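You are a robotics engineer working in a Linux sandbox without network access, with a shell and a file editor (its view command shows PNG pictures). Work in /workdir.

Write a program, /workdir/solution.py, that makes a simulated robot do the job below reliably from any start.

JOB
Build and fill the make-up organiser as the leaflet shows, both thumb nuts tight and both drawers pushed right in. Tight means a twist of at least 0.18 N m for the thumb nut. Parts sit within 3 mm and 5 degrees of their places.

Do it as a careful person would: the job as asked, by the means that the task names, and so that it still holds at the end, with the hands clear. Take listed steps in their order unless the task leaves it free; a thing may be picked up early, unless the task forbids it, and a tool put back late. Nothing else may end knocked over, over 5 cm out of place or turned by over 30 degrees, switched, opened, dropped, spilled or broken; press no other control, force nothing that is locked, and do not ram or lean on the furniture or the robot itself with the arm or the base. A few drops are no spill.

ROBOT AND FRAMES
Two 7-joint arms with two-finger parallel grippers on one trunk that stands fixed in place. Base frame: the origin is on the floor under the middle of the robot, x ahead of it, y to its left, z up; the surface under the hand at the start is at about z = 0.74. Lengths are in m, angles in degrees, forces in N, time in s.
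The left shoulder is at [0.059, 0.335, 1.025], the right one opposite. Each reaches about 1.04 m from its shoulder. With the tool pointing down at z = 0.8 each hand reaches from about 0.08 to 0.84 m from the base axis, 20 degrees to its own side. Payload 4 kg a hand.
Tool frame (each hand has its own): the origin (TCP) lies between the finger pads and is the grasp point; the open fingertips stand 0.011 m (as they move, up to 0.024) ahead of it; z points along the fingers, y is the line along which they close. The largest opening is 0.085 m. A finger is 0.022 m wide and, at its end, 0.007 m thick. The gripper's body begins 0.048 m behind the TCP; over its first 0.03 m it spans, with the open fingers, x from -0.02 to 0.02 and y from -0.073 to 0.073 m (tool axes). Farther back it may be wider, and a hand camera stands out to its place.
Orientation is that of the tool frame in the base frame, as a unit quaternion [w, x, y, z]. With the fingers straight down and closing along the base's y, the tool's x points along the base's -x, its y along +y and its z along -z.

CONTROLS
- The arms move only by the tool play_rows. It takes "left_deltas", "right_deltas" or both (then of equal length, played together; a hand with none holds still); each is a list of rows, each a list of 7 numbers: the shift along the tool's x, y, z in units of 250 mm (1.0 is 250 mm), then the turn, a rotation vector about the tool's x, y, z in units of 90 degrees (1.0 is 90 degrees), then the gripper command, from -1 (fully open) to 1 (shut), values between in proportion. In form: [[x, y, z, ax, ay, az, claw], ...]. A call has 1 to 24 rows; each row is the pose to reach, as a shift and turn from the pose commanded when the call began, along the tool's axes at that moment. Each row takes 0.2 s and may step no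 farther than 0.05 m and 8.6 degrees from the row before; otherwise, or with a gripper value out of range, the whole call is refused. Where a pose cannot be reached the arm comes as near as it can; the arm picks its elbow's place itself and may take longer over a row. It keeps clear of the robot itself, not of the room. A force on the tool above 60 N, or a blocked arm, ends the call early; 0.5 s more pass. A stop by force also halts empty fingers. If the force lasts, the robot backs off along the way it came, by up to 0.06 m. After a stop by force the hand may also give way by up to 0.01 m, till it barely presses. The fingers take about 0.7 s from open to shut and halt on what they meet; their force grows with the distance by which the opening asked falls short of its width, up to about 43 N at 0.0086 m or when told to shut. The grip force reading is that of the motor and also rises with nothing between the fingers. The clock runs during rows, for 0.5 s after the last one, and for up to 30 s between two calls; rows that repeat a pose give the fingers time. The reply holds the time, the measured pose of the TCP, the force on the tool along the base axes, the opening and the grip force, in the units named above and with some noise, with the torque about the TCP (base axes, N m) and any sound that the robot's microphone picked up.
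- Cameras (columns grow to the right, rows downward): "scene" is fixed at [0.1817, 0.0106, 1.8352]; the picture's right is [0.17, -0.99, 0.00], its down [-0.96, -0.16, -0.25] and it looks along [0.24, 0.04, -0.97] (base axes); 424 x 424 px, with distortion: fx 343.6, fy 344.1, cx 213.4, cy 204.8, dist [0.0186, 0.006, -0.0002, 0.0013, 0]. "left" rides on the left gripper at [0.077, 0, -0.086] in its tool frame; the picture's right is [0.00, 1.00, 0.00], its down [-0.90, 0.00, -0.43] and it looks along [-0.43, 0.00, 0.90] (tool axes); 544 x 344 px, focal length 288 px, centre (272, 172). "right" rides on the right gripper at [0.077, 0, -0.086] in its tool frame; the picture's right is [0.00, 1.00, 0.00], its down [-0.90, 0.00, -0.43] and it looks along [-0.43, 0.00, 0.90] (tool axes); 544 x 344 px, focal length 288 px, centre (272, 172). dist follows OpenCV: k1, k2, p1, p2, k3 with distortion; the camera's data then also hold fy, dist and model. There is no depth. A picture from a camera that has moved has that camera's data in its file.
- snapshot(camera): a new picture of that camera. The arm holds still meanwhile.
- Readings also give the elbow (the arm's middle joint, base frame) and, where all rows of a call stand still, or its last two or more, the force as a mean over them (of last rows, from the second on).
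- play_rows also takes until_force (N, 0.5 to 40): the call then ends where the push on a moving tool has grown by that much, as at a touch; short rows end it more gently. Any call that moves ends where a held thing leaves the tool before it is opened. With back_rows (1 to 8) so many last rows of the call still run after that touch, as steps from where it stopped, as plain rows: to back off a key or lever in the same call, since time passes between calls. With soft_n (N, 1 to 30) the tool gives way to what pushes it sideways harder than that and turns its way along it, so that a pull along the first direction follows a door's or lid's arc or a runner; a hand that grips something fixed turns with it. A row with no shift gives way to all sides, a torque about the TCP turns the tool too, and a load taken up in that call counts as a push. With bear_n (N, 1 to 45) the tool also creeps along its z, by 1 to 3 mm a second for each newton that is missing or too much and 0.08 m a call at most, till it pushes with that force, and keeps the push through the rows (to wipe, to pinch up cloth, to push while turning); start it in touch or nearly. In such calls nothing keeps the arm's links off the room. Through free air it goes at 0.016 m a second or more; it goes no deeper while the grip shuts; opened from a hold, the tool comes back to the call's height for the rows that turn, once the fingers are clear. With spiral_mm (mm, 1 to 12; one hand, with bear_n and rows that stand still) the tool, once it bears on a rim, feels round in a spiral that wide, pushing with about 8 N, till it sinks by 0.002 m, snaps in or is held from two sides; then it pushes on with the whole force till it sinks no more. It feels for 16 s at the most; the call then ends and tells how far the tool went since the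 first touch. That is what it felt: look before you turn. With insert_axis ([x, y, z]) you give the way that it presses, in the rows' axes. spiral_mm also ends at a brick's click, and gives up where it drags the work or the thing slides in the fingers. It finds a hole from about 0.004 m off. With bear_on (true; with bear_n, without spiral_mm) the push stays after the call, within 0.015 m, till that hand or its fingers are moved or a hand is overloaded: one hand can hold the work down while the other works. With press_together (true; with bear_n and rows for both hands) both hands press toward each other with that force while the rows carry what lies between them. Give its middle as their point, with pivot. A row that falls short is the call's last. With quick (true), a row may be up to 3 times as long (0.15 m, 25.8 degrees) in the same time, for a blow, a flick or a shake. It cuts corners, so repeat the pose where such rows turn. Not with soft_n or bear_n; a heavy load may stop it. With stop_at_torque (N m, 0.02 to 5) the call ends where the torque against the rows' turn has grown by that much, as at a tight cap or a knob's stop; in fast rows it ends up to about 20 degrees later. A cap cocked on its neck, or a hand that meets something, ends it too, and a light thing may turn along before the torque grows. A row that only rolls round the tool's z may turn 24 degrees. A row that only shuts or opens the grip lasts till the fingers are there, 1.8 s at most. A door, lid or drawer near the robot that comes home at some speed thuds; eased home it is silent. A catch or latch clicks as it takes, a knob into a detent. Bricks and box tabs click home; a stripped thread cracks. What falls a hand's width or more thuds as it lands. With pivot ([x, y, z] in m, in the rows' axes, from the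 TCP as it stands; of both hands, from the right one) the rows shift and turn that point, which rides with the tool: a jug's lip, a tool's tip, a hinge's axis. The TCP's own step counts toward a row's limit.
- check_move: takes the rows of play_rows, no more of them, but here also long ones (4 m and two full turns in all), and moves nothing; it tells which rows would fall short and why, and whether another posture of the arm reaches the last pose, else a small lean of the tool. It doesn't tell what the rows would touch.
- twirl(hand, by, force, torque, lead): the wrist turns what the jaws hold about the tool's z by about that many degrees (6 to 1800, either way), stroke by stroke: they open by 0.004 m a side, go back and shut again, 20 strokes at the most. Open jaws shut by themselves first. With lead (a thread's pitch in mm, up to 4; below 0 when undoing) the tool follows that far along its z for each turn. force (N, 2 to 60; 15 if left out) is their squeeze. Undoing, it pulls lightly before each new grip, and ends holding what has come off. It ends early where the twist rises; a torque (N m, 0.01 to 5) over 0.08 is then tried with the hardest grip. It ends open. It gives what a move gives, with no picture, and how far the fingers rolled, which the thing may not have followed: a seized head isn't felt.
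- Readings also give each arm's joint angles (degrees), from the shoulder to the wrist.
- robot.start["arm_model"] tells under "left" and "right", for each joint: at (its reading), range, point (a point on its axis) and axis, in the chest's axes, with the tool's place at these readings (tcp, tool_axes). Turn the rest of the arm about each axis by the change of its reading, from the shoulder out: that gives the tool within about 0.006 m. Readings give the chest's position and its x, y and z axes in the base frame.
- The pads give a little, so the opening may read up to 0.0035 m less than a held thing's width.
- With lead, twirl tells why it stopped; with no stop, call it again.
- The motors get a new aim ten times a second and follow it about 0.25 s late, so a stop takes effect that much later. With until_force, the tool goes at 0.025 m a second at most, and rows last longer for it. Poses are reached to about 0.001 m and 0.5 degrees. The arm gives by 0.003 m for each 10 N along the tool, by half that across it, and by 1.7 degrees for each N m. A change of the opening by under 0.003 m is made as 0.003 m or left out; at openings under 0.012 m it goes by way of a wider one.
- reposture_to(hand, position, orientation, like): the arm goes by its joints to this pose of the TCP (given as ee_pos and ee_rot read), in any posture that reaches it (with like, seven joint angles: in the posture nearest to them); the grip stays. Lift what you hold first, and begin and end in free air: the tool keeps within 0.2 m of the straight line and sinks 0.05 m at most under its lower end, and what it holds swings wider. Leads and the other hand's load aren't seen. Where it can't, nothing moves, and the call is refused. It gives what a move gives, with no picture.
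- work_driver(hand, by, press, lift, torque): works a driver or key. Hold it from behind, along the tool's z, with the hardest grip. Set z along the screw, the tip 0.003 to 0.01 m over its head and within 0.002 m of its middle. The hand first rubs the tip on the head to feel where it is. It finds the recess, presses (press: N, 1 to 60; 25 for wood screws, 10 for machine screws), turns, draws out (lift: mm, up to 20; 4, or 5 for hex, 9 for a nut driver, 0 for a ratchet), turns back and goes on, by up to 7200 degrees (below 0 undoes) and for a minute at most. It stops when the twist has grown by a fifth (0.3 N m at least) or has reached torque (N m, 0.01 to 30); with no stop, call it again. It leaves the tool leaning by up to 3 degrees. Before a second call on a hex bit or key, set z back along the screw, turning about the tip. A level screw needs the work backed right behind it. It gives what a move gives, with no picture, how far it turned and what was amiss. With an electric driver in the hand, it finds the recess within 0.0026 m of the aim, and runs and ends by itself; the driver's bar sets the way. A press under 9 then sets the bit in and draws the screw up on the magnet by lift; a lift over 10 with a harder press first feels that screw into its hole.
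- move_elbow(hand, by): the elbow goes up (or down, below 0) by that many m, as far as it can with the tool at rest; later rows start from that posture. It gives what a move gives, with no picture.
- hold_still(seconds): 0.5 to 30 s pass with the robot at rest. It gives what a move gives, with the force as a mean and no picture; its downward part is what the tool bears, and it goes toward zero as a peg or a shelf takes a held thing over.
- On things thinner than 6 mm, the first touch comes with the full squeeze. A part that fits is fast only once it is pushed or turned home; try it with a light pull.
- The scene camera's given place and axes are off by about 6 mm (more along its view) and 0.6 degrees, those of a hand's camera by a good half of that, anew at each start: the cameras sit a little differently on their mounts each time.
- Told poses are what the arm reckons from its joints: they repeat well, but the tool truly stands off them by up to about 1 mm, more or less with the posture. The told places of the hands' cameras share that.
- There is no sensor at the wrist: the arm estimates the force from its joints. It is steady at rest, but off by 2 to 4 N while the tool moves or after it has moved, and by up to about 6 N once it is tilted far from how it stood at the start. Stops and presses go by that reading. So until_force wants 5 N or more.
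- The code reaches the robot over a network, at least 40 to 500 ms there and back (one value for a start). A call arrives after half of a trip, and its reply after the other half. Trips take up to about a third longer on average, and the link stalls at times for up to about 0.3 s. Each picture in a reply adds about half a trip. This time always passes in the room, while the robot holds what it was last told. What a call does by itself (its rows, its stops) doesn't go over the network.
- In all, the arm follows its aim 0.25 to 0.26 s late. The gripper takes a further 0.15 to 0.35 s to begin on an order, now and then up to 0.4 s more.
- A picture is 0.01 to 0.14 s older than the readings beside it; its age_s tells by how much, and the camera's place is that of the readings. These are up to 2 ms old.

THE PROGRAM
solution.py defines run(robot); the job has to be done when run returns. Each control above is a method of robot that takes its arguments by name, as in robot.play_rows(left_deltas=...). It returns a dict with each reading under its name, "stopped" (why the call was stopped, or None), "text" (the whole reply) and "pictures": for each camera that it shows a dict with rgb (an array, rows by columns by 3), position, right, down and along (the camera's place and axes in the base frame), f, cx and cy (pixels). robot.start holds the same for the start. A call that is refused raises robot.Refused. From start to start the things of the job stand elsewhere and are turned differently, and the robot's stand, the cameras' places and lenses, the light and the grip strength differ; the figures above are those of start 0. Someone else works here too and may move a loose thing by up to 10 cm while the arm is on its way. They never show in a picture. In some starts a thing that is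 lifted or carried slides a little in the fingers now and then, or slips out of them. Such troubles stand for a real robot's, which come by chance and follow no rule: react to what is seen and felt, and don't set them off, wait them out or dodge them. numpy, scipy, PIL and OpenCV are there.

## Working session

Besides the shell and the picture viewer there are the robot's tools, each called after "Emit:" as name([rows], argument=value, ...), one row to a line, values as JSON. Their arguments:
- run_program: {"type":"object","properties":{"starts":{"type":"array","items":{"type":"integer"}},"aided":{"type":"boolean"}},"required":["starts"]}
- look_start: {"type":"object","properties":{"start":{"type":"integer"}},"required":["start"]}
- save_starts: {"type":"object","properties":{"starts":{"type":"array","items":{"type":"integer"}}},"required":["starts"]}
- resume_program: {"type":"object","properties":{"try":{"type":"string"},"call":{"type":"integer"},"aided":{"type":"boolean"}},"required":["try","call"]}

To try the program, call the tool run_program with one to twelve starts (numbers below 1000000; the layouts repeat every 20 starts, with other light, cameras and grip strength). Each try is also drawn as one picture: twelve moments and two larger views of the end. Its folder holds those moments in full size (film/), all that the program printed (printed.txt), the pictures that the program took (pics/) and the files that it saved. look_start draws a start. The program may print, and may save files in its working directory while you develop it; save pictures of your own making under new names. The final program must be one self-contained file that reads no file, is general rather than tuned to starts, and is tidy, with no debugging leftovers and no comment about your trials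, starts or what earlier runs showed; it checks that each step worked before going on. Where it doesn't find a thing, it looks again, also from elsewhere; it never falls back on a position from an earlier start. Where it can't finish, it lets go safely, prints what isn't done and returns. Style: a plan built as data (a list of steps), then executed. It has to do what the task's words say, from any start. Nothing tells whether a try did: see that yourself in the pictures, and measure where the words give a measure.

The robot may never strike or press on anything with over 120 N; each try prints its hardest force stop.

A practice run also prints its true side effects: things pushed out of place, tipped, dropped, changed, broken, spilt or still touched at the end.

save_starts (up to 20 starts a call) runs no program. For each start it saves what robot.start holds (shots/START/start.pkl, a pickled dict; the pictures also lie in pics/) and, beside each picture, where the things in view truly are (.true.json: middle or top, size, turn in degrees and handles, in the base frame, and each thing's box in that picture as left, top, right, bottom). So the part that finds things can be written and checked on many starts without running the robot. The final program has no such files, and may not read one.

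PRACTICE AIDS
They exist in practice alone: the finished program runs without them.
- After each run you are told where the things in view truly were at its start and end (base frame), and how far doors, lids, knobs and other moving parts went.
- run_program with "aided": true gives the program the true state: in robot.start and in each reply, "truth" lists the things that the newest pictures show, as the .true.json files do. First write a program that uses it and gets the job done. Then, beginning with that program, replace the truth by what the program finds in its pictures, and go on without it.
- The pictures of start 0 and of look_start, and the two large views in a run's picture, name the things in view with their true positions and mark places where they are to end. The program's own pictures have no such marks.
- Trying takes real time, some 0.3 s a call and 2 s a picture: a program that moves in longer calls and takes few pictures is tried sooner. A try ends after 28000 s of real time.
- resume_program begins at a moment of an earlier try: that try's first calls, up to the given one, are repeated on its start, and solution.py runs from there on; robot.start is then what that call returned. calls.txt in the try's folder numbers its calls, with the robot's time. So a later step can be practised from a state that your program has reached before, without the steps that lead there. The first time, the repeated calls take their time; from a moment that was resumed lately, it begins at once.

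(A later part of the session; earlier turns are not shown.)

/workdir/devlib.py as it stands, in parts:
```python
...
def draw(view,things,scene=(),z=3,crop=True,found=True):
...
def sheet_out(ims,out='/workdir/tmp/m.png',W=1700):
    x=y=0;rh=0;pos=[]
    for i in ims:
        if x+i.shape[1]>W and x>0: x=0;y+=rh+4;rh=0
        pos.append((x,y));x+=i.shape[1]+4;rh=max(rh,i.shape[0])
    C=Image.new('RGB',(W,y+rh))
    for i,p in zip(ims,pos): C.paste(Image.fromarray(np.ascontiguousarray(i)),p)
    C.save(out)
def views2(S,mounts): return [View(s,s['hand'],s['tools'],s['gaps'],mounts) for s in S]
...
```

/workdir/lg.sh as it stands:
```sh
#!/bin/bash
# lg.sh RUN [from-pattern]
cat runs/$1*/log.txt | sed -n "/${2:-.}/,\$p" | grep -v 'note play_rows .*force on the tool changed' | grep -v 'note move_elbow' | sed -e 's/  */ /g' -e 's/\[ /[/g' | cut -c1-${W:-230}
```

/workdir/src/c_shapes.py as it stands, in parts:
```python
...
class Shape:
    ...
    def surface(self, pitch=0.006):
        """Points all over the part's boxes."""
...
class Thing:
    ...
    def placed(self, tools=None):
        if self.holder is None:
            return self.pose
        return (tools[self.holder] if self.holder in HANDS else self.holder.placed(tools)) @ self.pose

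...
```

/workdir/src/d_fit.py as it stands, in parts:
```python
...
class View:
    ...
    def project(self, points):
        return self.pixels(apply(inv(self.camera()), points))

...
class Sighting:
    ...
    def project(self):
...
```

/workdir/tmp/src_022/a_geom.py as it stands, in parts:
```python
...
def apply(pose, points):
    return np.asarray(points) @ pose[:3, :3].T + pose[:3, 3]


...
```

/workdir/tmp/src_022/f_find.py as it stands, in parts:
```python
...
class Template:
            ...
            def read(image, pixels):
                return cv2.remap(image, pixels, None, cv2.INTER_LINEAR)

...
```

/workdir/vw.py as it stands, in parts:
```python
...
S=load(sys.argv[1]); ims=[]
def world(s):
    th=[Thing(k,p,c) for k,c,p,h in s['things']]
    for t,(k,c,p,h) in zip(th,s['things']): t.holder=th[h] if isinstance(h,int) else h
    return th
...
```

```bash
cd /workdir && cat src/d_fit.py
```

```text
# ---------------------------------------------------------------- fitting parts to pictures

class View:
    """A hand camera's picture, with the poses and openings of both hands when it was taken."""

    def __init__(self, picture, hand, tools, gaps, mounts):
        self.hand, self.tools, self.gaps, self.mounts = hand, tools, gaps, mounts
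        self.rgb = np.asarray(picture["rgb"], np.float32)
        self.smooth = cv2.GaussianBlur(self.rgb, (0, 0), 0.7)
        self.focal = picture["f"]
        self.centre = np.array([picture["cx"], picture["cy"]]) - 0.5
        self.size = np.array(self.rgb.shape[1::-1])
        self.error = np.eye(4)
        self.grippers = {name: gripper_shape(round(gaps[name] / MM), name != hand) for name in HANDS}

    def camera(self, thing=None):
        """The camera's pose; the arm's own error doesn't count for what this hand holds."""
        riding = thing is not None and thing.holder == self.hand
        return self.tools[self.hand] @ (np.eye(4) if riding else self.error) @ self.mounts[self.hand]

    def pixels(self, local):
        return self.focal * local[..., :2] / np.maximum(local[..., 2:], 1e-4) + self.centre

    def project(self, points):
        return self.pixels(apply(inv(self.camera()), points))

    def inside(self, pixels, margin=3):
        return ((pixels >= margin) & (pixels < self.size - 1 - margin)).all(-1)

    def blockers(self, things, seen):
        """What may stand between the camera and the thing `seen`: shapes, their poses and how much to grow them."""
        return ([(thing.shape, thing.placed(self.tools), -0.0002 if thing is seen else 0.0004) for thing in things]
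                + [(self.grippers[name], self.tools[name], 0.0008 if name == self.hand else 0.004) for name in HANDS])


def hidden(points, eye, blockers):
    """Which of the points lie behind one of the blockers."""
    behind = np.zeros(len(points), bool)
    for shape, pose, grow in blockers:
        back = inv(pose)
        start = apply(back, points)
        ray = apply(back, eye) - start
        ray[np.abs(ray) < 1e-9] = 1e-9
        near = ~behind & crosses(start, ray, shape.bounds, grow)
        if near.any():
            behind[near] = crosses(start[near], ray[near], shape.boxes, grow)
    return behind


def crosses(start, ray, boxes, grow):
    """Whether each ray meets any of the boxes between its start and nine tenths of its length."""
    first = (boxes[None, :, :, 0] - grow - start[:, None]) / ray[:, None]
    second = (boxes[None, :, :, 1] + grow - start[:, None]) / ray[:, None]
    enter, leave = np.minimum(first, second).max(2), np.maximum(first, second).min(2)
    return ((leave > np.maximum(enter, 0.008)) & (enter < 0.9)).any(1)


def sample(image, pixels):
    shape = pixels.shape[:-1]
    flatted = pixels.reshape(-1, 2).astype(np.float32)
    padded = np.vstack([flatted, np.zeros((-len(flatted) % 256 + 256, 2), np.float32)]).reshape(-1, 256, 2)
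    values = cv2.remap(image, padded, None, cv2.INTER_LINEAR, borderMode=cv2.BORDER_REPLICATE)
    return values.reshape(-1, *image.shape[2:])[:len(flatted)].reshape(*shape, *image.shape[2:])


class Sighting:
    """The edge points of one thing that one view should show, and where the picture has them.

    Its grain is how many pixels an edge may be off: more than one where the camera is very near.
    """

    def __init__(self, thing, view, scene):
        self.thing, self.view = thing, view
        pose, camera = thing.placed(view.tools), view.camera(thing)
        self.points, self.tangents, self.groups = thing.shape.edges(apply(inv(pose), camera[:3, 3]))
        self.project()
        self.keep(view.inside(self.pixels, 4) & (self.local[:, 2] > 0.03) & (self.stretch > 0.25))
        scene = [thing] + [other for other in scene if other is not thing]
        self.keep(~hidden(apply(pose, self.points), camera[:3, 3], view.blockers(scene, thing)))
        self.keep(~self.crowded())
        self.grain = max(1.0, 0.15 / np.median(np.r_[self.local[:, 2], 1.0]))

    def keep(self, mask):
        self.points, self.tangents, self.groups = self.points[mask], self.tangents[mask], self.groups[mask]
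        self.project()

    def project(self):
        view = self.view
        self.relative = inv(view.camera(self.thing)) @ self.thing.placed(view.tools)
        self.local = apply(self.relative, self.points)
        self.pixels = view.pixels(self.local)
        along = view.pixels(self.local + 1e-4 * self.tangents @ self.relative[:3, :3].T) - self.pixels
        self.stretch = np.linalg.norm(along, axis=1) * self.local[:, 2] / view.focal / 1e-4
        self.along = unit(along)
        self.normals = self.along[:, ::-1] * (1, -1)

    def spacing(self, other):
        """How many pixels each point of another sighting lies across from each of these, where they run side by side."""
        step = other.pixels[None] - self.pixels[:, None]
        beside = np.abs(np.einsum("ijk,ik->ij", step, self.along)) < (7 if other is self else 10)
        parallel = np.abs(self.along @ other.along.T) > 0.95
        return np.where(beside & parallel, np.abs(np.einsum("ijk,ik->ij", step, self.normals)), np.inf)

    def crowded(self):
        """Points with another edge so close beside them that the two blur into one; an outline outshines a crease."""
        across, outline = self.spacing(self), self.groups >= OUTLINE
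        return ((across > 0.35) & (across < 2.6) & (self.groups[:, None] != self.groups) & (outline[:, None] <= outline)).any(1)

    def search(self, radius):
        """Look along each point's normal for the likeliest edge within `radius` pixels."""
        offsets = np.arange(-radius - 1, radius + 1.01, 0.5)
        grid = (self.pixels[:, None, None] + offsets[None, :, None, None] * self.normals[:, None, None]
                + np.array([-1.0, 0, 1.0])[None, None, :, None] * self.along[:, None, None])
        profile = sample(self.view.smooth, grid).mean(2)
        contrast = (np.linalg.norm(profile[:, 2:] - profile[:, :-2], axis=2)
                    / np.sqrt(np.linalg.norm(profile[:, 1:-1], axis=2) + 40))
        middle, before, after = contrast[:, 1:-1], contrast[:, :-2], contrast[:, 2:]
        peaks = (middle >= before) & (middle > after) & (middle > 0.3)
        merit = peaks * np.sqrt(middle) * np.exp(-0.5 * (offsets[2:-2] / (0.7 * radius)) ** 2)
        best = (np.arange(len(merit)), merit.argmax(1))
        bend = np.minimum(before[best] + after[best] - 2 * middle[best], -1e-6)
        found = offsets[2:-2][best[1]] + 0.25 * (before[best] - after[best]) / bend
        self.strength = np.where(peaks[best], np.minimum(middle[best] / 1.2, 1.0), 0.0)
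        self.found = self.pixels + np.where(peaks[best], found, 0)[:, None] * self.normals

    def misses(self):
        self.project()
        return ((self.found - self.pixels) * self.normals).sum(1)

    def swelling(self):
        """How each point's picture moves along its normal if the part is a little larger than its model."""
        return ((self.pixels - self.pixels.mean(0)) * self.normals).sum(1) * 0.0004 / self.thing.shape.radius

    def slopes(self, origin):
        """How each point's picture moves along its normal with a twist in the frame `origin` (camera axes)."""
        depth = self.local[:, 2]
        gradient = self.view.focal / depth[:, None] * np.c_[self.normals, -(self.normals * self.local[:, :2]).sum(1) / depth]
        gradient, points = gradient @ origin[:3, :3], apply(inv(origin), self.local)
        return np.hstack([gradient, np.cross(points, gradient)])


def spread(x, y, z, about_x, about_y, about_z):
    """Standard deviations of a pose, given in mm and degrees."""
    return np.r_[np.array([x, y, z]) * MM, np.radians([about_x, about_y, about_z])]


STANDING = spread(20, 20, 0.03, 0.01, 0.01, 20)
SLID = spread(3, 3, 0.3, 0.05, 0.05, 2)
JOLTED = spread(1.5, 1.5, 3, 1.5, 1.5, 1.5)
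TUMBLED = spread(5, 5, 5, 5, 5, 5)
ARM_ERROR = spread(0.3, 0.3, 0.3, 0.04, 0.04, 0.04)
MOUNT_ERROR = spread(3, 3, 3, 0.4, 0.4, 0.4)


def fit(freedom, views, scene, radii=(5, 3, 2, 1.5), calibrate=False, priors=None, riders=()):
    """Move things (thing: standard deviations) till their edges lie on those in the views.

    The edges of `riders` count for the things that hold them. The last view is taken as true, the
    others may be off by the arm's error. With `calibrate` the cameras' mounts move too. A held
    thing's edges don't count where those of another could be taken for them. Gives for each thing
    the share of its edge points that were found.
    """
    things = list(freedom)
    watched = things + [rider for rider in riders if rider not in freedom]
    hands = sorted({view.hand for view in views}) if calibrate else []
    mounts = views[0].mounts
    for view in views:
        view.error = np.eye(4)
    loose = views if calibrate else views[:-1]
    blocks = things + loose + hands
    pivots = {thing: thing.pivot() for thing in things}
    origins = {thing: (priors or {}).get(thing, thing.pose) for thing in things}
    arm_errors = [ARM_ERROR * (1 if calibrate or view.hand == views[-1].hand else 4) for view in loose]
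    stiffness = np.concatenate([freedom[thing] for thing in things] + arm_errors + [MOUNT_ERROR] * len(hands)) ** -2.0
    for radius in radii:
        sightings = [Sighting(thing, view, scene) for thing in watched for view in views]
        for held, other in product(sightings, sightings):
            if held.view is other.view and held.thing.holder in HANDS and other.thing is not held.thing:
                held.keep(~(held.spacing(other) < radius + 1).any(1))
        sightings = [sighting for sighting in sightings if len(sighting.points)]
        for sighting in sightings:
            sighting.search(max(radius, round(3 * sighting.grain) / 2))
        for scale in radius * np.array([1.0, 0.6, 0.4, 0.3]):
            errors = [inv(pivots[thing]) @ thing.pose @ inv(origins[thing]) @ pivots[thing] for thing in things]
            errors += [view.error for view in loose] + [inv(CAMERA_MOUNT) @ mounts[hand] for hand in hands]
            normal = np.diag(stiffness)
            pull = -stiffness * np.concatenate([to_vector(error) for error in errors])
            for sighting in sightings:
                thing, view, misses = sighting.thing, sighting.view, sighting.misses()
                columns = {}
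                for mover in (thing, thing.holder):
                    if mover in freedom:
                        pivot = mover.placed(view.tools) @ inv(mover.pose) @ pivots[mover]
                        columns[blocks.index(mover)] = sighting.slopes(inv(view.camera(thing)) @ pivot)
                if view in loose and thing.holder != view.hand:
                    columns[blocks.index(view)] = -sighting.slopes(inv(mounts[view.hand]))
                if calibrate:
                    columns[blocks.index(view.hand)] = -sighting.slopes(np.eye(4))
                weights = sighting.strength / (1 + (misses / max(scale, 0.45 * sighting.grain)) ** 2) ** 2
                weights /= 0.3 ** 2 + 0.12 ** 2 * np.bincount(sighting.groups, weights)[sighting.groups]
                slopes = np.hstack(list(columns.values()))
                index = np.concatenate([np.arange(6 * block, 6 * block + 6) for block in columns])
                swelling = sighting.swelling()
                weighted = slopes.T * weights
                weighted -= np.outer(weighted @ swelling, weights * swelling) / (weights @ swelling ** 2 + 1)
                normal[np.ix_(index, index)] += weighted @ slopes
                pull[index] += weighted @ misses
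            for block, step in zip(blocks, np.linalg.solve(normal, pull).reshape(-1, 6)):
                if isinstance(block, Thing):
                    block.pose = pivots[block] @ from_vector(step) @ inv(pivots[block]) @ block.pose
                elif isinstance(block, View):
                    block.error = block.error @ from_vector(step)
                else:
                    mounts[block] = mounts[block] @ from_vector(step)
    shares = {}
    for thing in things:
        own = [s for s in sightings if s.thing is thing or s.thing.holder is thing and s.thing not in freedom]
        hits = np.concatenate([(np.abs(s.misses()) < s.grain) & (s.strength > 0) for s in own] + [np.zeros(0)])
        shares[thing] = hits.sum() / max(len(hits), 15)
    return shares


def best_fit(thing, poses, freedom, views, scene, radii=(4, 3, 2, 1.5), riders=()):
    """Fit a thing from each of these poses and keep the best outcome; the first has a head start. Gives its share."""
    outcomes = []
    for thing.pose in poses:
        share = fit({thing: freedom}, views, scene, radii, riders=riders)[thing]
        outcomes.append((share + 0.06 * (not outcomes), share, thing.pose))
    _, share, thing.pose = max(outcomes, key=lambda outcome: outcome[0])
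    return share


def nearby(pose):
    """A pose and those a wall's thickness beside it, from which a fit may settle on other edges."""
    return [pose @ at(x, y, 0) for x, y in product((0, -2.4, 2.4), repeat=2)]


def edge_share(thing, pose, views, scene, radius):
    """How well the views have edges within `radius` pixels of those of a thing at this pose."""
    thing.pose, hits = pose, [np.zeros(0)]
    for view in views:
        sighting = Sighting(thing, view, scene)
        if len(sighting.points):
            sighting.search(radius)
            hits.append(sighting.strength * np.exp(-(sighting.misses() / radius) ** 2))
    return np.concatenate(hits).sum() / max(sum(map(len, hits)), 15)


def in_sight(thing, views, scene):
    """Whether the views should show enough of a thing to judge its pose."""
    return sum(len(Sighting(thing, view, scene).points) for view in views) >= 24


def seems_gone(thing, view, scene):
    """Whether a view should show a thing plainly but has few of its edges."""
    sighting = Sighting(thing, view, scene)
    if len(sighting.points) < 0.3 * len(thing.shape.points) or sighting.local[:, 2].mean() > 0.55:
        return False
    sighting.search(2.5)
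    return (sighting.strength > 0).mean() < 0.25
```

```bash
cd /workdir && python vw.py 023_start28 320:raw 338:raw 356:raw 374:raw 320:nut:4:40 338:nut:4:40 356:nut:4:40 && ls runs/023_start28/pics | sed -n 1,3p
```

```text
000_left.json
000_left.png
000_right.json
```

View /workdir/tmp/m.png

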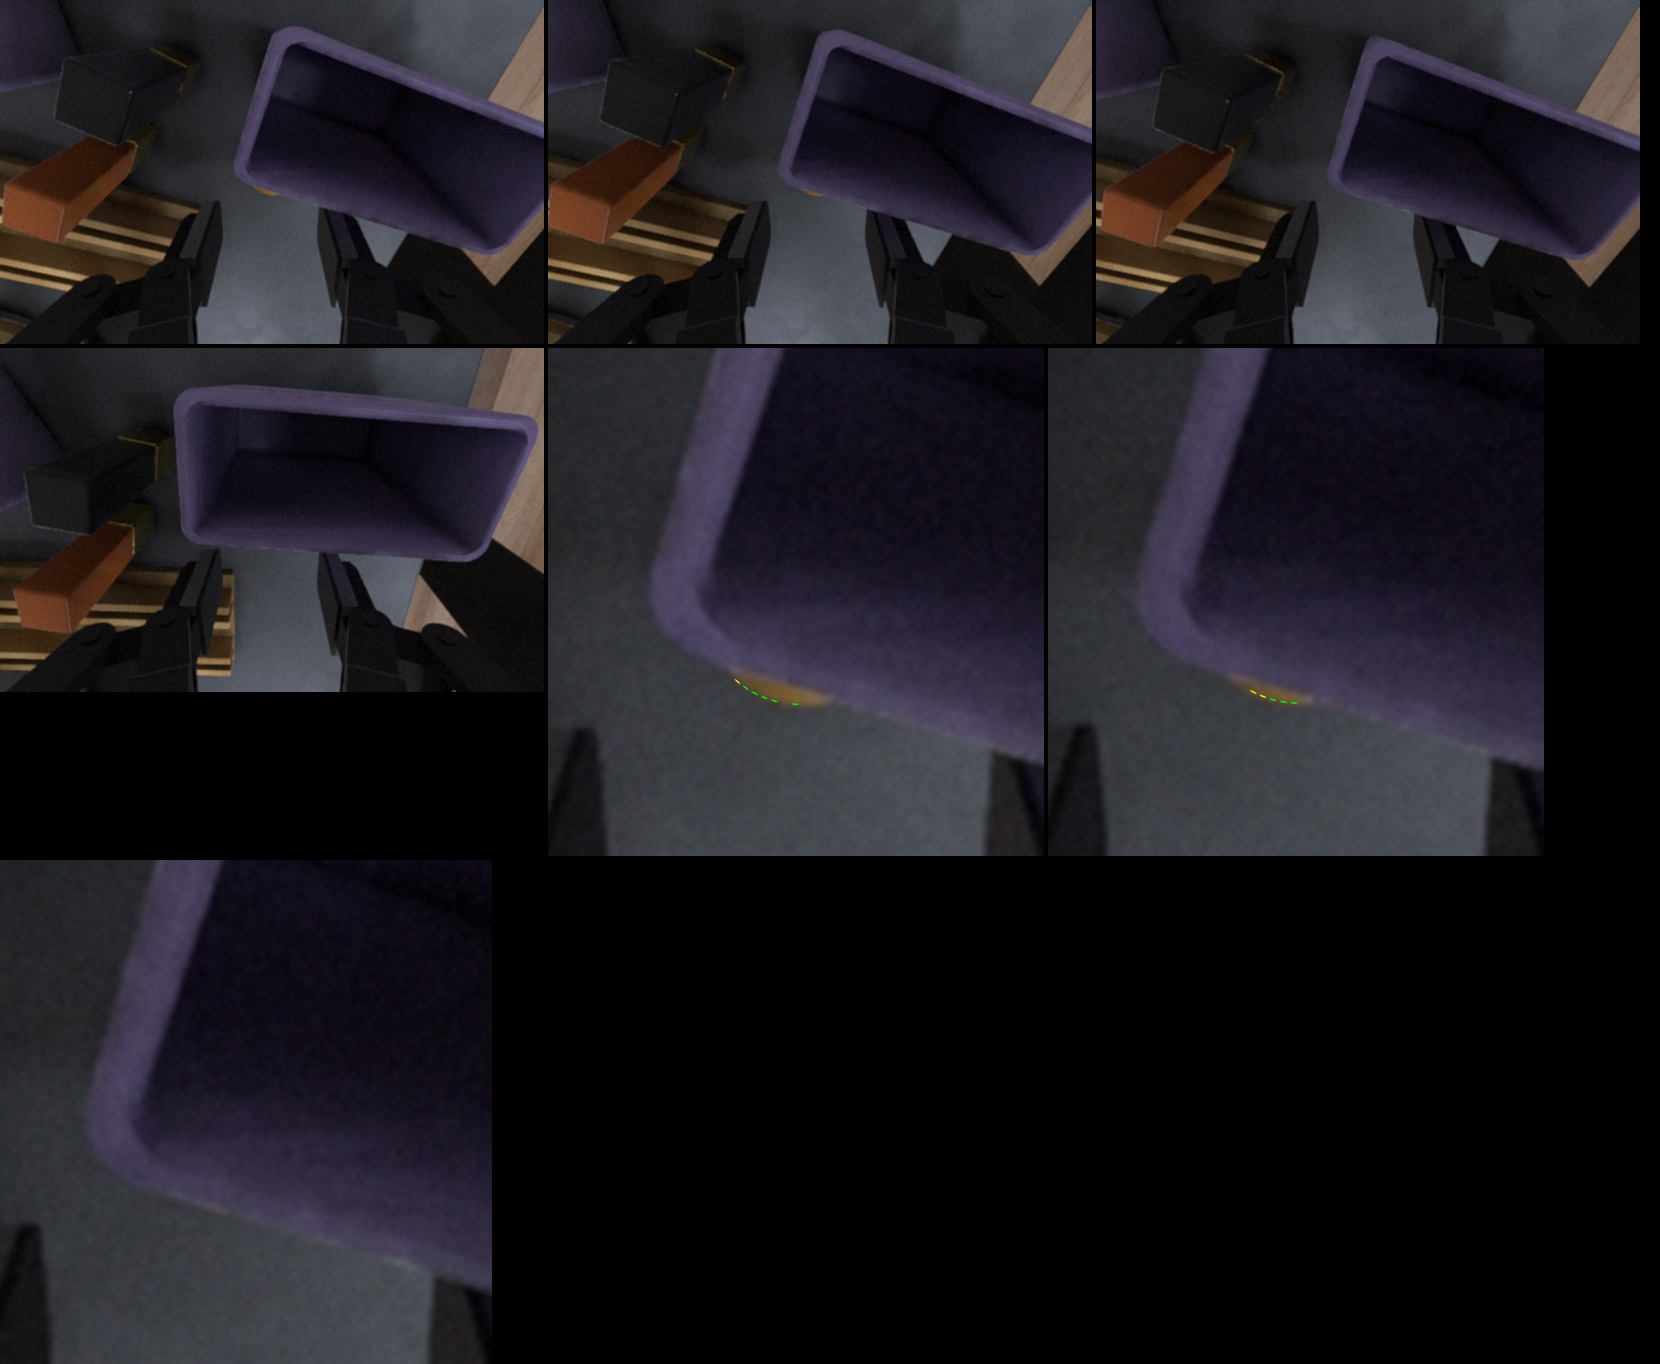

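```bash
cd /workdir && for d in runs/0{08,09,10,11,12,13,14,15,16,17,18,19,20,21,22,23}_start*; do [ -f $d/log.txt ] || continue; n=$(grep -c 'checkpoint' $d/log.txt); s=$(grep -E 'left the tool; the commanded pose is now the measured one$|has left the fingers' $d/log.txt | grep trouble | cut -d'|' -f1 | tr '\n' ' '); k=""; for c in $s; do k="$k $(grep -A3 -E "^ *$c\|.*trouble" $d/log.txt | grep -m1 -oE 'doubt [a-z]+' | cut -c7-)@$c"; done; echo "$(basename $d) $n $k"; done | awk '{printf "%s; ", $0}'; python vw.py 023_start32 255:raw 259:raw 270:raw
```

```text
011_start0 2 ; 012_start0 14 ; 013_start0 0 ; 014_start0 4 ; 015_start0 3 ; 016_start0 3 ; 017_start0 8 ; 018_start0 27 ; 019_start1 50 ; 019_start6 37 ; 020_start12 39 ; 020_start15 54  nut@380 cup@628 cup@655; 020_start17 51 ; 020_start2 36 ; 020_start6 49 ; 020_start7 49 ; 021_start10 15 ; 021_start11 41 ; 021_start13 53 ; 021_start14 52 ; 021_start2 49 ; 021_start3 50  cup@536; 021_start4 49 ; 021_start8 32 ; 021_start9 64 ; 022_start20 51 ; 022_start21 50 ; 022_start25 25 ; 022_start27 51  lipstick@613; 022_start34 56 ; 022_start36 49 ; 022_start38 54  drawer@515; 022_start39 29 ; 023_start22 49 ; 023_start23 52  deck@280 cup@586; 023_start24 49 ; 023_start26 50  lipstick@678; 023_start28 34 ; 023_start29 49 ; 023_start30 51  lipstick@592; 023_start31 49 ; 023_start32 29  divider@247; 023_start35 50 ; 023_start45 51  cup@543; 023_start59 50 ; 
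```

View /workdir/tmp/m.png

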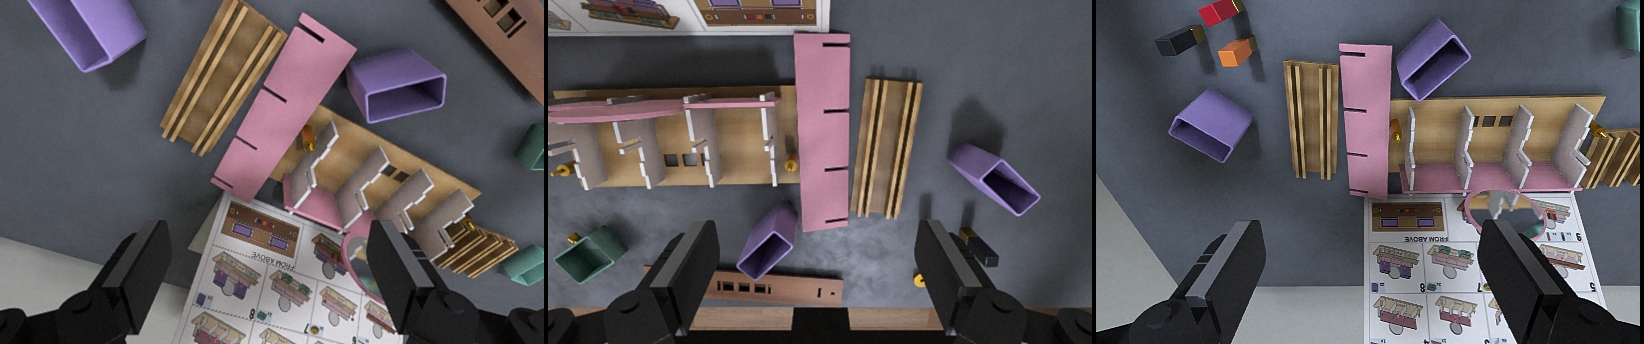

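```bash
cd /workdir && python vw.py 023_start45 592:raw 595:raw 596:raw; cat t39.py; cat src/f_find.py
```

```text
import sys; A=sys.argv[1:]
exec(open('t30.py').read().split("if __name__=='__main__':\n    job")[0])
def case(name,ri,seed):
    rnd=np.random.default_rng(seed); n=int(rnd.integers(20)); job,step=build(n,name)
    t=next(t for t in job.things if step.takes(t) and t.holder is not job.base); a=t.placed()[:3,3]; b=(job.base.pose@at(*step.seat))[:3,3]
    rests=rests_of(t.kind)+{'cup':[shift(z=.098)@turn('x',180)],'deck':[at(0,0,5)@turn('x',180)],'nut':[at(0,0,13)@turn('x',90)]}.get(t.kind,[]); rest=rests[ri]; job.origins[t]=t.placed()
    H=np.full((500,900),TABLE)
    for shape,pose in job.planner.obstacles(t):
        q=apply(pose,shape.surface(.0015)); np.maximum.at(H,((q[:,0]/.002).astype(int).clip(0,499),((q[:,1]+.9)/.002).astype(int).clip(0,899)),q[:,2])
    H=cv2.dilate(H,np.ones((2,2))); pts=apply(rest,t.shape.surface(.003)); c=apply(rest,t.shape.middle); pts=pts-c
    from scipy.optimize import minimize
    while 1:
        p=a+(b-a)*rnd.random()+rnd.normal(0,.045,3); yaw=rnd.uniform(0,360) if t.shape.radius<.1 else yaw_of(t.placed())+rnd.normal(0,35)
        def R(v): return Rotation.from_rotvec([v[0],v[1],0]).as_matrix()@rot('z',yaw)
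        def height(v):
            q=pts@R(v).T+[p[0]+v[2]*.1,p[1]+v[3]*.1,0]; return (H[(q[:,0]/.002).astype(int).clip(0,499),((q[:,1]+.9)/.002).astype(int).clip(0,899)]-q[:,2]).max()
        v=np.zeros(4); best=height(v)
        for k in range(1500):
            w=v+rnd.normal(0,.03 if k<1000 else .004,4)*(rnd.random(4)<.6); h=height(w)
            if h<best-.03*np.linalg.norm(w[2:]-v[2:]): v,best=w,h
        P=frame((p[0]+v[2]*.1,p[1]+v[3]*.1,best),R(v))@shift(*-c)@rest
        if np.linalg.norm(v[:2])<.9 and best<TABLE+(.1 if t.shape.radius>.07 else c[2]+.02): break
    t.holder,t.pose=None,P; job.strays.append(t); OUT.clear(); return job,step,t,n
if __name__=='__main__':
  N=int(A[0])
  for spec in A[1:]:
    name,ris=spec.split(':')
    for ri in map(int,ris):
        res=[]; t0=time.time()
        for seed in range(N):
            job,step,t,n=case(name,ri,seed); doubt=job.doubt
            def quitter(x): raise KeyError
            job.doubt=quitter
            try: job.carry_out([step]); ok=t.holder is job.base
            except (Trouble,KeyError): ok=False
            res.append(str(sum(o[0] in 'LR' for o in OUT)) if ok else 'X')
        print(name,ri,''.join(res),'%.0fs'%(time.time()-t0),flush=True)


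# ---------------------------------------------------------------- finding parts on the table

# Ranges of hue (degrees), saturation and brightness, all against the table's grey.
COLOURS = {"pine": ((55, 75), (0.11, 0.40), (1.0, 9)), "oak": ((52, 72), (0.14, 0.42), (0.35, 1.7)),
           "cherry": ((41, 57), (0.12, 0.38), (0.7, 9)), "pink": ((5, 43), (0.07, 0.32), (0.5, 9)),
           "green": ((140, 215), (0.04, 0.4), (0.3, 9)), "purple": ((262, 318), (0.06, 0.5), (0.2, 9)),
           "gold": ((60, 95), (0.15, 0.8), (0.3, 9)), "red": ((15, 37), (0.30, 2), (0.5, 9)),
           "orange": ((43, 60), (0.28, 0.8), (0.6, 9)), "white": ((-20, 380), (-1, 0.11), (1.3, 9)),
           "black": ((-20, 380), (-1, 0.2), (-1, 0.72))}
GOLD_END = 0.030
SHADOWY = 0.25


def within(values, limits, softness):
    return np.clip(np.minimum(values - limits[0], limits[1] - values) / softness + 0.5, 0, 1)


def silhouette(view, pose, shape, mask, near=0.02):
    """Clear the mask where a shape stands in the view."""
    for box in shape.boxes:
        local = apply(inv(view.camera()) @ pose, np.stack(np.meshgrid(*box), -1).reshape(-1, 3))
        ahead, behind = local[local[:, 2] > near], local[local[:, 2] <= near]
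        cuts = [a + (b - a) * (a[2] - near) / (a[2] - b[2]) for a in ahead for b in behind]
        if len(ahead):
            corners = np.round(view.pixels(np.vstack([ahead] + cuts))).astype(np.int32)
            cv2.fillConvexPoly(mask, cv2.convexHull(corners), 0)


class Evidence:
    """What a view tells about things that aren't known yet: colours and edges where nothing known stands."""

    def __init__(self, view, known):
        self.view = view
        self.open = np.ones(view.rgb.shape[:2], np.uint8)
        for hand in HANDS:
            silhouette(view, view.tools[hand], view.grippers[hand], self.open)
        for thing in known:
            silhouette(view, thing.placed(view.tools), thing.shape, self.open)
        self.open = cv2.erode(self.open, np.ones((5, 5)), borderValue=0)
        pixels = view.smooth[::4, ::4].reshape(-1, 3) + 1
        level = pixels.mean(1)
        greys = pixels[(np.abs(pixels / level[:, None] - 1).max(1) < 0.2) & (level > 50) & (level < 170)]
        red, green, blue = np.moveaxis(view.smooth / (np.median(greys, 0) if len(greys) else 95.0), 2, 0)
        across, up = red - green, (red + green - 2 * blue) / np.sqrt(3)
        self.hue = np.degrees(np.arctan2(up, across)) % 360
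        self.saturation = np.hypot(across, up) / (red + green + blue + 0.1)
        self.brightness = np.maximum(np.maximum(red, green), blue)
        tone = np.sqrt(view.smooth + 15)
        along_x, along_y = (cv2.Sobel(tone, cv2.CV_32F, *order) / 8 for order in ((1, 0), (0, 1)))
        self.tensor = cv2.GaussianBlur(np.dstack([(along_x ** 2).sum(2), (along_x * along_y).sum(2),
                                                  (along_y ** 2).sum(2)]), (0, 0), 1.0)

    def likeness(self, colour):
        hue, saturation, brightness = COLOURS[colour]
        around = 1
        if colour == "black":
            around = np.where(self.open, np.minimum(self.brightness, 1.2), 0.85).astype(np.float32)
            around = cv2.morphologyEx(around, cv2.MORPH_CLOSE, np.ones((25, 25))) + 0.01
        return (within(self.hue, hue, 6) * within(self.saturation, saturation, 0.04)
                * within(self.brightness / around, brightness, 0.2) * self.open).astype(np.float32)


def paints(thing, count, random):
    """Points on a thing, and the colour of each."""
    points = thing.shape.surface(0.004)
    if thing.kind == "wall" and thing.holder:
        points = points[points[:, 2] > np.where(points[:, 1] < -0.002, DECK_Z - 1, WALL_TOP - 1) * MM]
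    if thing.kind == "leaflet":
        points = points[(points[:, 1] == 0) & (points[:, 2] < 0.12)]
    gold = (thing.kind == "lipstick") & (points[:, 2] < GOLD_END)
    gold |= (thing.kind == "drawer") & (points[:, 1] < -DRAWER[1] / 2 * MM - 0.004)
    chance = np.where(gold, 0.25 / max(gold.sum(), 1), 0.75 / (~gold).sum())
    drawn = random.choice(len(points), count, p=chance / chance.sum())
    return points[drawn], np.where(gold[drawn], "gold", thing.colour)


class Template:
    """A thing and its riders at rest on the table: coloured points, edge points and a ring around them.

    Its places are rows of x, y, yaw, the height of its lowest point, and tilts about x and y (m and radians).
    """

    def __init__(self, thing, riders, rest, random):
        family = [(thing, rest)] + [(rider, rest @ rider.pose) for rider in riders]
        painted = [paints(member, 64 // len(family), random) if member.colour else (np.zeros((0, 3)), [])
                   for member, _ in family]
        self.points = np.vstack([apply(pose, points) for (_, pose), (points, _) in zip(family, painted)])
        self.colours = np.concatenate([colours for _, colours in painted])
        edges = np.vstack([np.c_[apply(pose, member.shape.points), member.shape.tangents @ pose[:3, :3].T]
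                           for member, pose in family])
        edges = edges[random.choice(len(edges), 80)]
        self.edges, self.tangents = edges[:, :3], edges[:, 3:]
        corners = np.vstack([apply(pose, member.shape.surface(0.02)) for member, pose in family])
        self.low, self.high = corners.min(0), corners.max(0)
        low, high = self.low - 0.012, self.high + 0.012
        self.reach = np.linalg.norm(high[:2] - low[:2]) / 2
        self.ring = np.array([(*(low + (high - low) * share)[:2], 0) for t in np.arange(6) / 6
                              for share in ((t, 0, 0), (1, t, 0), (1 - t, 1, 0), (0, 1 - t, 0))])

    def poses(self, places):
        poses = np.tile(np.eye(4), (len(places), 1, 1))
        poses[:, :3, :3] = Rotation.from_euler("zxy", places[:, (2, 4, 5)]).as_matrix()
        lowest = np.minimum(poses[:, 2, :3] * self.low, poses[:, 2, :3] * self.high).sum(1) - self.low[2]
        poses[:, :3, 3] = np.c_[places[:, :2], TABLE + np.abs(places[:, 3]) - lowest]
        return poses

    def rate(self, places, layers, edges):
        """How well the template fits at each place."""
        poses = self.poses(places)
        sums, weights = np.zeros((3, len(places))), np.zeros((3, len(places)))
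        for evidence, likeness in layers:
            view, known = evidence.view, evidence.open.astype(np.float32)
            relative = (inv(view.camera()) @ poses)[:, :3].astype(np.float32)
            origins = relative[:, :, 3]
            near = view.inside(view.pixels(origins), -view.focal * self.reach / np.maximum(origins[:, 2:], 0.05))
            if not near.any():
                continue
            relative = relative[near]

            def seen(points):
                local = relative @ np.c_[points, np.ones(len(points))].T.astype(np.float32)
                return view.pixels(local.transpose(0, 2, 1)).astype(np.float32)

            def read(image, pixels):
                return cv2.remap(image, pixels, None, cv2.INTER_LINEAR)

            inner, ring = seen(self.points), seen(self.ring)
            ring[self.shadowed(-np.einsum("nij,ni->nj", relative[:, :, :3], relative[:, :, 3]))] = -9
            for colour, image in likeness.items():
                sums[0, near] += read(image, inner[:, self.colours == colour]).sum(1) / len(self.points)
            sums[1, near] += np.max([read(image, ring) * (SHADOWY if colour == "black" else 1)
                                     for colour, image in likeness.items()], 0).mean(1)
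            weights[0, near] += read(known, inner).mean(1)
            weights[1, near] += read(known, ring).mean(1)
            if edges:
                at = seen(self.edges)
                dx, dy = np.moveaxis(unit(seen(self.edges + 0.001 * self.tangents) - at), 2, 0)
                xx, xy, yy = np.moveaxis(read(evidence.tensor, at), 2, 0)
                across = xx * dy * dy - 2 * xy * dx * dy + yy * dx * dx
                counted = read(known, at)
                sums[2, near] += (np.maximum(2 * across - xx - yy, 0) / (xx + yy + 0.03) * counted).mean(1)
                weights[2, near] += counted.mean(1)
        colour, spill, edge = sums / (weights + [[0.8], [0.05], [0.4]])
        return (colour - spill) * (0.2 + edge if edges else 1)

    def shadowed(self, eyes):
        """Which of the ring's points the thing itself may hide from each eye."""
        ray = eyes[:, None, :2] - self.ring[:, :2] + 1e-9
        first, second = ((side[:2] - self.ring[:, :2]) / ray for side in (self.low, self.high))
        enter, leave = np.minimum(first, second).max(2), np.maximum(first, second).min(2)
        return (leave > np.maximum(enter, 0)) & (enter < self.high[2] / eyes[:, 2:])

    def guesses(self, layers, count, tumbled, random):
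        """Places at which some point of the template lies on a pixel of its colour."""
        places = []
        for evidence, likeness in layers:
            camera = evidence.view.camera()
            for colour, image in likeness.items():
                blobs = (image > 0.4).astype(np.uint8)
                _, labels, sizes, _ = cv2.connectedComponentsWithStats(blobs)
                rows, columns = np.nonzero(blobs & (sizes[labels, 4] > 8))
                if not len(rows):
                    continue
                chance = sizes[labels[rows, columns], 4] ** -0.6
                drawn = random.choice(len(rows), count // len(layers) // len(likeness), p=chance / chance.sum())
                rays = np.c_[(np.c_[columns, rows][drawn] - evidence.view.centre) / evidence.view.focal, np.ones(len(drawn))]
                rays = rays @ camera[:3, :3].T
                drafts = random.normal(0, 1, (len(drawn), 6)) * (0, 0, 100, *np.multiply(tumbled, (0.03, 0.9, 0.9)))
                points = np.c_[random.choice(self.points[self.colours == colour], len(drawn)), np.ones(len(drawn))]
                points = np.einsum("nij,nj->ni", self.poses(drafts), points)
                hits = camera[:3, 3] + rays * (points[:, 2:3] - camera[2, 3]) / np.minimum(rays[:, 2:], -0.05)
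                places.append(np.c_[hits[:, :2] - points[:, :2], drafts[:, 2:]])
        return np.vstack(places + [np.zeros((0, 6))])

    def search(self, layers, allowed, tumbled, random):
        """The likeliest poses with their ratings, found by scattering ever less around the best so far."""
        places = self.guesses(layers, 40000, tumbled, random)
        places = random.permutation(places[allowed(places)])[:8000]
        if not len(places):
            return []
        scale = np.array([1, 1, 1 / self.reach, 1, 1.5 / self.reach, 1.5 / self.reach])
        stages = 24 if tumbled else 10
        for stage, scatter in enumerate(np.geomspace(0.25 * self.reach, 0.001, stages)):
            ratings, best = self.rate(places, layers, stage >= 0.2 * stages), []
            ratings[~allowed(places)] = -1
            while len(best) < (40 if stage < 0.4 * stages else 10) and ratings.max() > -1:
                best.append((ratings.max(), places[ratings.argmax()]))
                away = places - best[-1][1]
                away[:, 2] = wrap(away[:, 2], 2 * np.pi)
                ratings[np.linalg.norm(away / scale, axis=1) < 0.004 + 0.2 * self.reach] = -1
            places = np.array([place for _, place in best])
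            young = np.repeat(places, 50 if tumbled else 25, 0)
            young += random.normal(0, scatter, young.shape) * scale * (1, 1, 1, tumbled, tumbled, tumbled)
            places = np.vstack([places, places + (0, 0, np.pi, 0, 0, 0), young])
        return [(rating, self.poses(place[None])[0]) for rating, place in best]


def rests_of(kind):
    """The ways in which a thing may stand or lie on the table, its usual one first."""
    turns = {"wall": [("y", 90), ("y", -90)], "mirror": [("x", 90), ("x", -90)], "divider": [("x", 90)],
             "nut": [("x", 0), ("x", 180)], "lipstick": [("x", 0), ("x", 90)], "cup": [("x", 0), ("x", 90), ("y", 90)],
             "drawer": [("x", 0), ("x", 180), ("x", -90), ("y", 90), ("y", -90)]}.get(kind, [("x", 0)])
    corners = [apply(turn(*each), SHAPES[kind].corners) for each in turns]
    rests = [shift(*-points.mean(0)[:2], -points[:, 2].min()) @ turn(*each) for each, points in zip(turns, corners)]
    return {"base": [at(0, 0, BASE_TOP)], "deck": [at(0, 0, 11)] + rests, "leaflet": [turn("x", -28)]}.get(kind, rests)


def vacant(points, things):
    """Which of these places on the table (x, y) aren't taken by one of the things."""
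    free = np.ones(len(points), bool)
    for thing in things:
        local = apply(inv(thing.placed()), np.c_[points, np.full(len(points), TABLE + 0.01)])
        free &= ~((local[:, :2] > thing.shape.low[:2] - 0.006) & (local[:, :2] < thing.shape.high[:2] + 0.006)
                  & (np.abs(local[:, 2:]) < 0.2)).all(1)
    return free


def locate(thing, riders, rests, views, known, allowed, tumbled=False, seed=0):
    """Put a thing where the views show it best. Gives how sure that is: colour rating and share of edges.

    A tumbled thing may lie tilted, and on top of others.
    """
    random = np.random.default_rng(seed)
    masks = [other for other in known if not tumbled or other.kind == "leaflet" or other.colour == thing.colour]
    evidences = [Evidence(view, masks) for view in views]
    colours = {"gold", *(member.colour for member in [thing] + riders)}
    likeness = [{colour: evidence.likeness(colour) for colour in colours} for evidence in evidences]
    standing = [other for other in known if other.holder is None and not tumbled]
    options = []
    for rest in rests:
        template = Template(thing, riders, rest, random)
        layers = [(evidence, {colour: images[colour] for colour in sorted(set(template.colours))})
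                  for evidence, images in zip(evidences, likeness)]
        found = template.search(layers, lambda places: allowed(places) & vacant(places[:, :2], standing), tumbled, random)
        options += [(rating * (1 if rest is rests[0] else 0.8), pose @ rest) for rating, pose in found]
    options.sort(key=lambda option: -option[0])
    results = [(0.0, 0.0, thing.pose)]
    for rating, pose in options[:6]:
        if rating > 0.5 * options[0][0] > 0:
            thing.holder, thing.pose = None, pose
            share = fit({thing: TUMBLED if tumbled else STANDING}, views, known + [thing] + riders, (4, 2.5, 1.5), riders=riders)[thing]
            results.append((rating, share, thing.pose))
    rating, share, thing.pose = max(results, key=lambda result: result[0] * min(result[1], 0.75) ** 3)
    return rating, share


def relocate(thing, riders, last, views, known, allowed):
    """Find a thing that was last known at a pose: there or straight below, else on the table, else on top of others.

    Tells whether it was found.
    """
    scene, rests = known + [thing] + riders, rests_of(thing.kind)
    height = apply(last, thing.shape.corners)[:, 2].min() - TABLE if thing.kind in PARTS else 0
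    starts = nearby(last) + [moved(last, -depth * UP) for depth in np.arange(0.003, height + 0.002, 0.003)]
    starts.sort(key=lambda start: -edge_share(thing, start, views, scene, 3))
    share = best_fit(thing, starts[:9], JOLTED if height > 0.003 else SLID, views, scene, riders=riders)
    outcomes = [(share * in_sight(thing, views, scene) - 0.1, thing.pose)]
    log("   below", round(share, 2), md(inv(last) @ thing.pose))  #dbg
    for seed, tumbled in enumerate([False] + [thing.kind in PARTS] * 4):
        if max(share for share, _ in outcomes) < 0.72:
            rating, share = locate(thing, riders, rests, views, known, allowed, tumbled, seed)
            outcomes.append((share * (rating > 0.17) - 0.08 * tumbled, thing.pose))
            log("   located", tumbled, round(rating, 2), round(share, 2), md(thing.pose))  #dbg
    share, thing.pose = max(outcomes, key=lambda outcome: outcome[0])
    return share > 0.55
```

View /workdir/tmp/m.png

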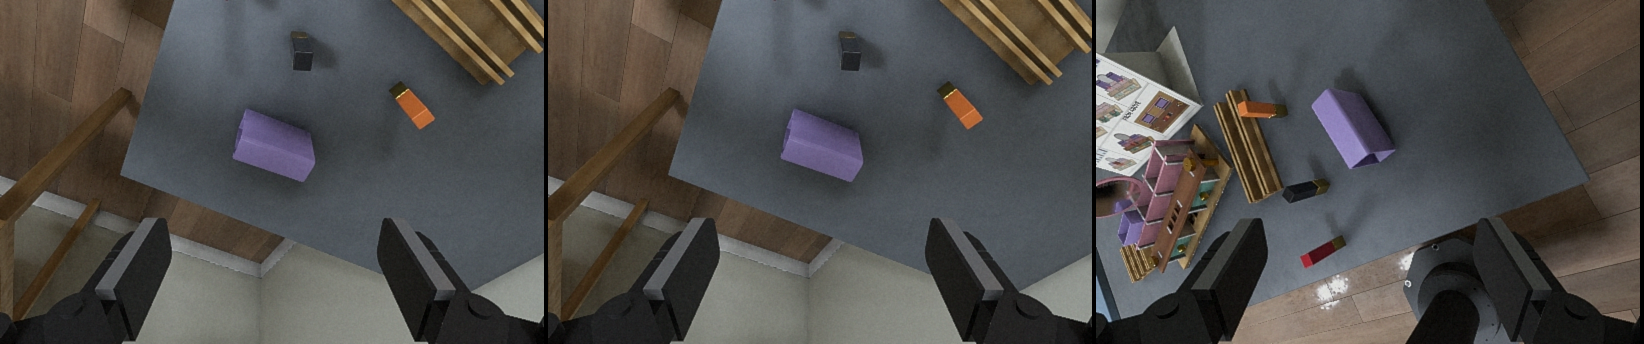

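```bash
cd /workdir && ./lg.sh 023_start45 | grep -v 'head pan' | sed -n '/^543/,/^600/p' | head -40; python - <<'E'
import sys; sys.argv=['vw','023_start45']
exec(open('/workdir/vw.py').read().split('for a in sys.argv')[0])
for c in (589,592,596):
    i=min(range(len(S)),key=lambda i:abs(S[i]['call']-c)); s=S[i]; th=world(s); v=views2([s],s['mounts'])[0]
    sel=[t for t in th if t.kind=='cup' and t.holder is None]
    px=v.project(apply(sel[0].placed(v.tools),sel[0].shape.surface(.01))); z=4; lo=np.maximum(px.min(0)-20,0).astype(int)*z; hi=(px.max(0)+20).astype(int)*z
    ims.append(draw(v,sel,th,z=z,crop=False)[::-1,::-1][lo[1]:hi[1],lo[0]:hi[0]])
sheet_out(ims,W=1600)
E
```

```text
543| note play_rows right stopped in row 5 (right hand): the held thing left the tool; the commanded pose is now the measured one ['stopped in row 5 (right hand): the held thing left the tool; the commanded pose is now the measure
543| !! trouble the right arm was stopped: stopped in row 5 (right hand): the held thing left the tool; the commanded pose is now the measured one
543| == checkpoint trouble clock 1485.8 real 974
544| doubt cup purple
556| below 0.18 [-1.28 1.37 -11.88 0.58 0.8 -0.15]
556| located False 0.44 0.85 [510.01 -324.99 779. -5.23 89.89 5.23]
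556| refind cup [510.01 -324.99 779. -5.23 89.89 5.23] moved [-174.34 91.02 -82.33 23.11 87.98 -22.95]
559| refit cup 0.86 [-0.87 -0.53 0.03 0. -0. 0.34]
563| refit cup 0.79 [-1.62 0.06 0. 0. -0. 0.55]
564| grasp right cup err [0.21 -2.01 -0.16 0.26 0.02 -0.61] gap 0.078 78 [0. -3.3 96.71 -110.4 -110.4 -29.58]
567| no slide 0.56 0.57 [1.29 -0.54 -1.15 0.04 0.97 -0.05]
567| no slide 0.56 0.57 [1.29 -0.54 -1.15 0.04 0.97 -0.05]
567| measure cup 1 0.56 held [0.08 0.76 -0.16 0.08 1.68 -0.21] 0.078
567| == checkpoint held cup 1 clock 1533.6 real 1000
574| base 0.93 [-1.13 -0.05 -0.05 -0.08 -0.07 0.03]
574| no slide 0.73 0.73 [0.33 -0.38 -0.35 0.07 -0.01 -0.09]
574| measure cup 2 0.73 held [0.42 0.41 -0.12 0.04 -0.02 -0.09] 0.078
575| advance [0. 0. 81.] [-0.07 0.14 80.42 -0.13 -0. -0.19] [-0.3, -0.5, -2.5]
578| base 0.92 [0.09 0.35 -0.02 0.02 -0.01 0.1 ]
578| slide? 0.73 0.82 [-0.13 -0.01 -0.15 -0.03 -0.16 0.01]
578| measure cup 2 0.82 held [0.7 0.12 -0.79 0. 0.3 0.03] 0.078
580| advance [0. 0. -1.] [-0.36 1.14 1.59 0.18 0.14 0.12] [0.7, -2.0, 2.8]
582| == checkpoint let go cup 1 clock 1571.6 real 1023
585| base 0.9 [-0.04 -0.29 -0.13 -0.05 -0.03 -0.15]
585| inspect cup 1 0.65 0.82 [-0.81 1.2 1.65 0.16 0.59 0.28]
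585| == checkpoint cup 2 clock 1573.1 real 1025
585| doubt cup purple
585| !! trouble there is no way to bring a cup to its place
585| == checkpoint trouble clock 1573.1 real 1027
597| below 0.85 [-0.07 -0.76 0.14 -0.14 -0.01 -0.01]
597| refind cup [510.24 -325.73 779.08 -5.35 89.87 5.33] moved [-0.07 -0.76 0.14 -0.14 -0.01 -0.01]
597| doubt cup purple
597| !! trouble there is no way to bring a cup to its place
597| == checkpoint trouble clock 1605.2 real 1039
608| below 0.89 [-0.13 -0.1 0.24 -0.17 -0.03 -0.01]
608| refind cup [510.49 -325.8 779.2 -5.49 89.83 5.46] moved [-0.13 -0.1 0.24 -0.17 -0.03 -0.01]
608| doubt cup purple
608| !! trouble there is no way to bring a cup to its place
608| == checkpoint trouble clock 1631.7 real 1050
618| below 0.86 [-0.1 0.39 -0.46 0.17 -0.03 -0. ]
```

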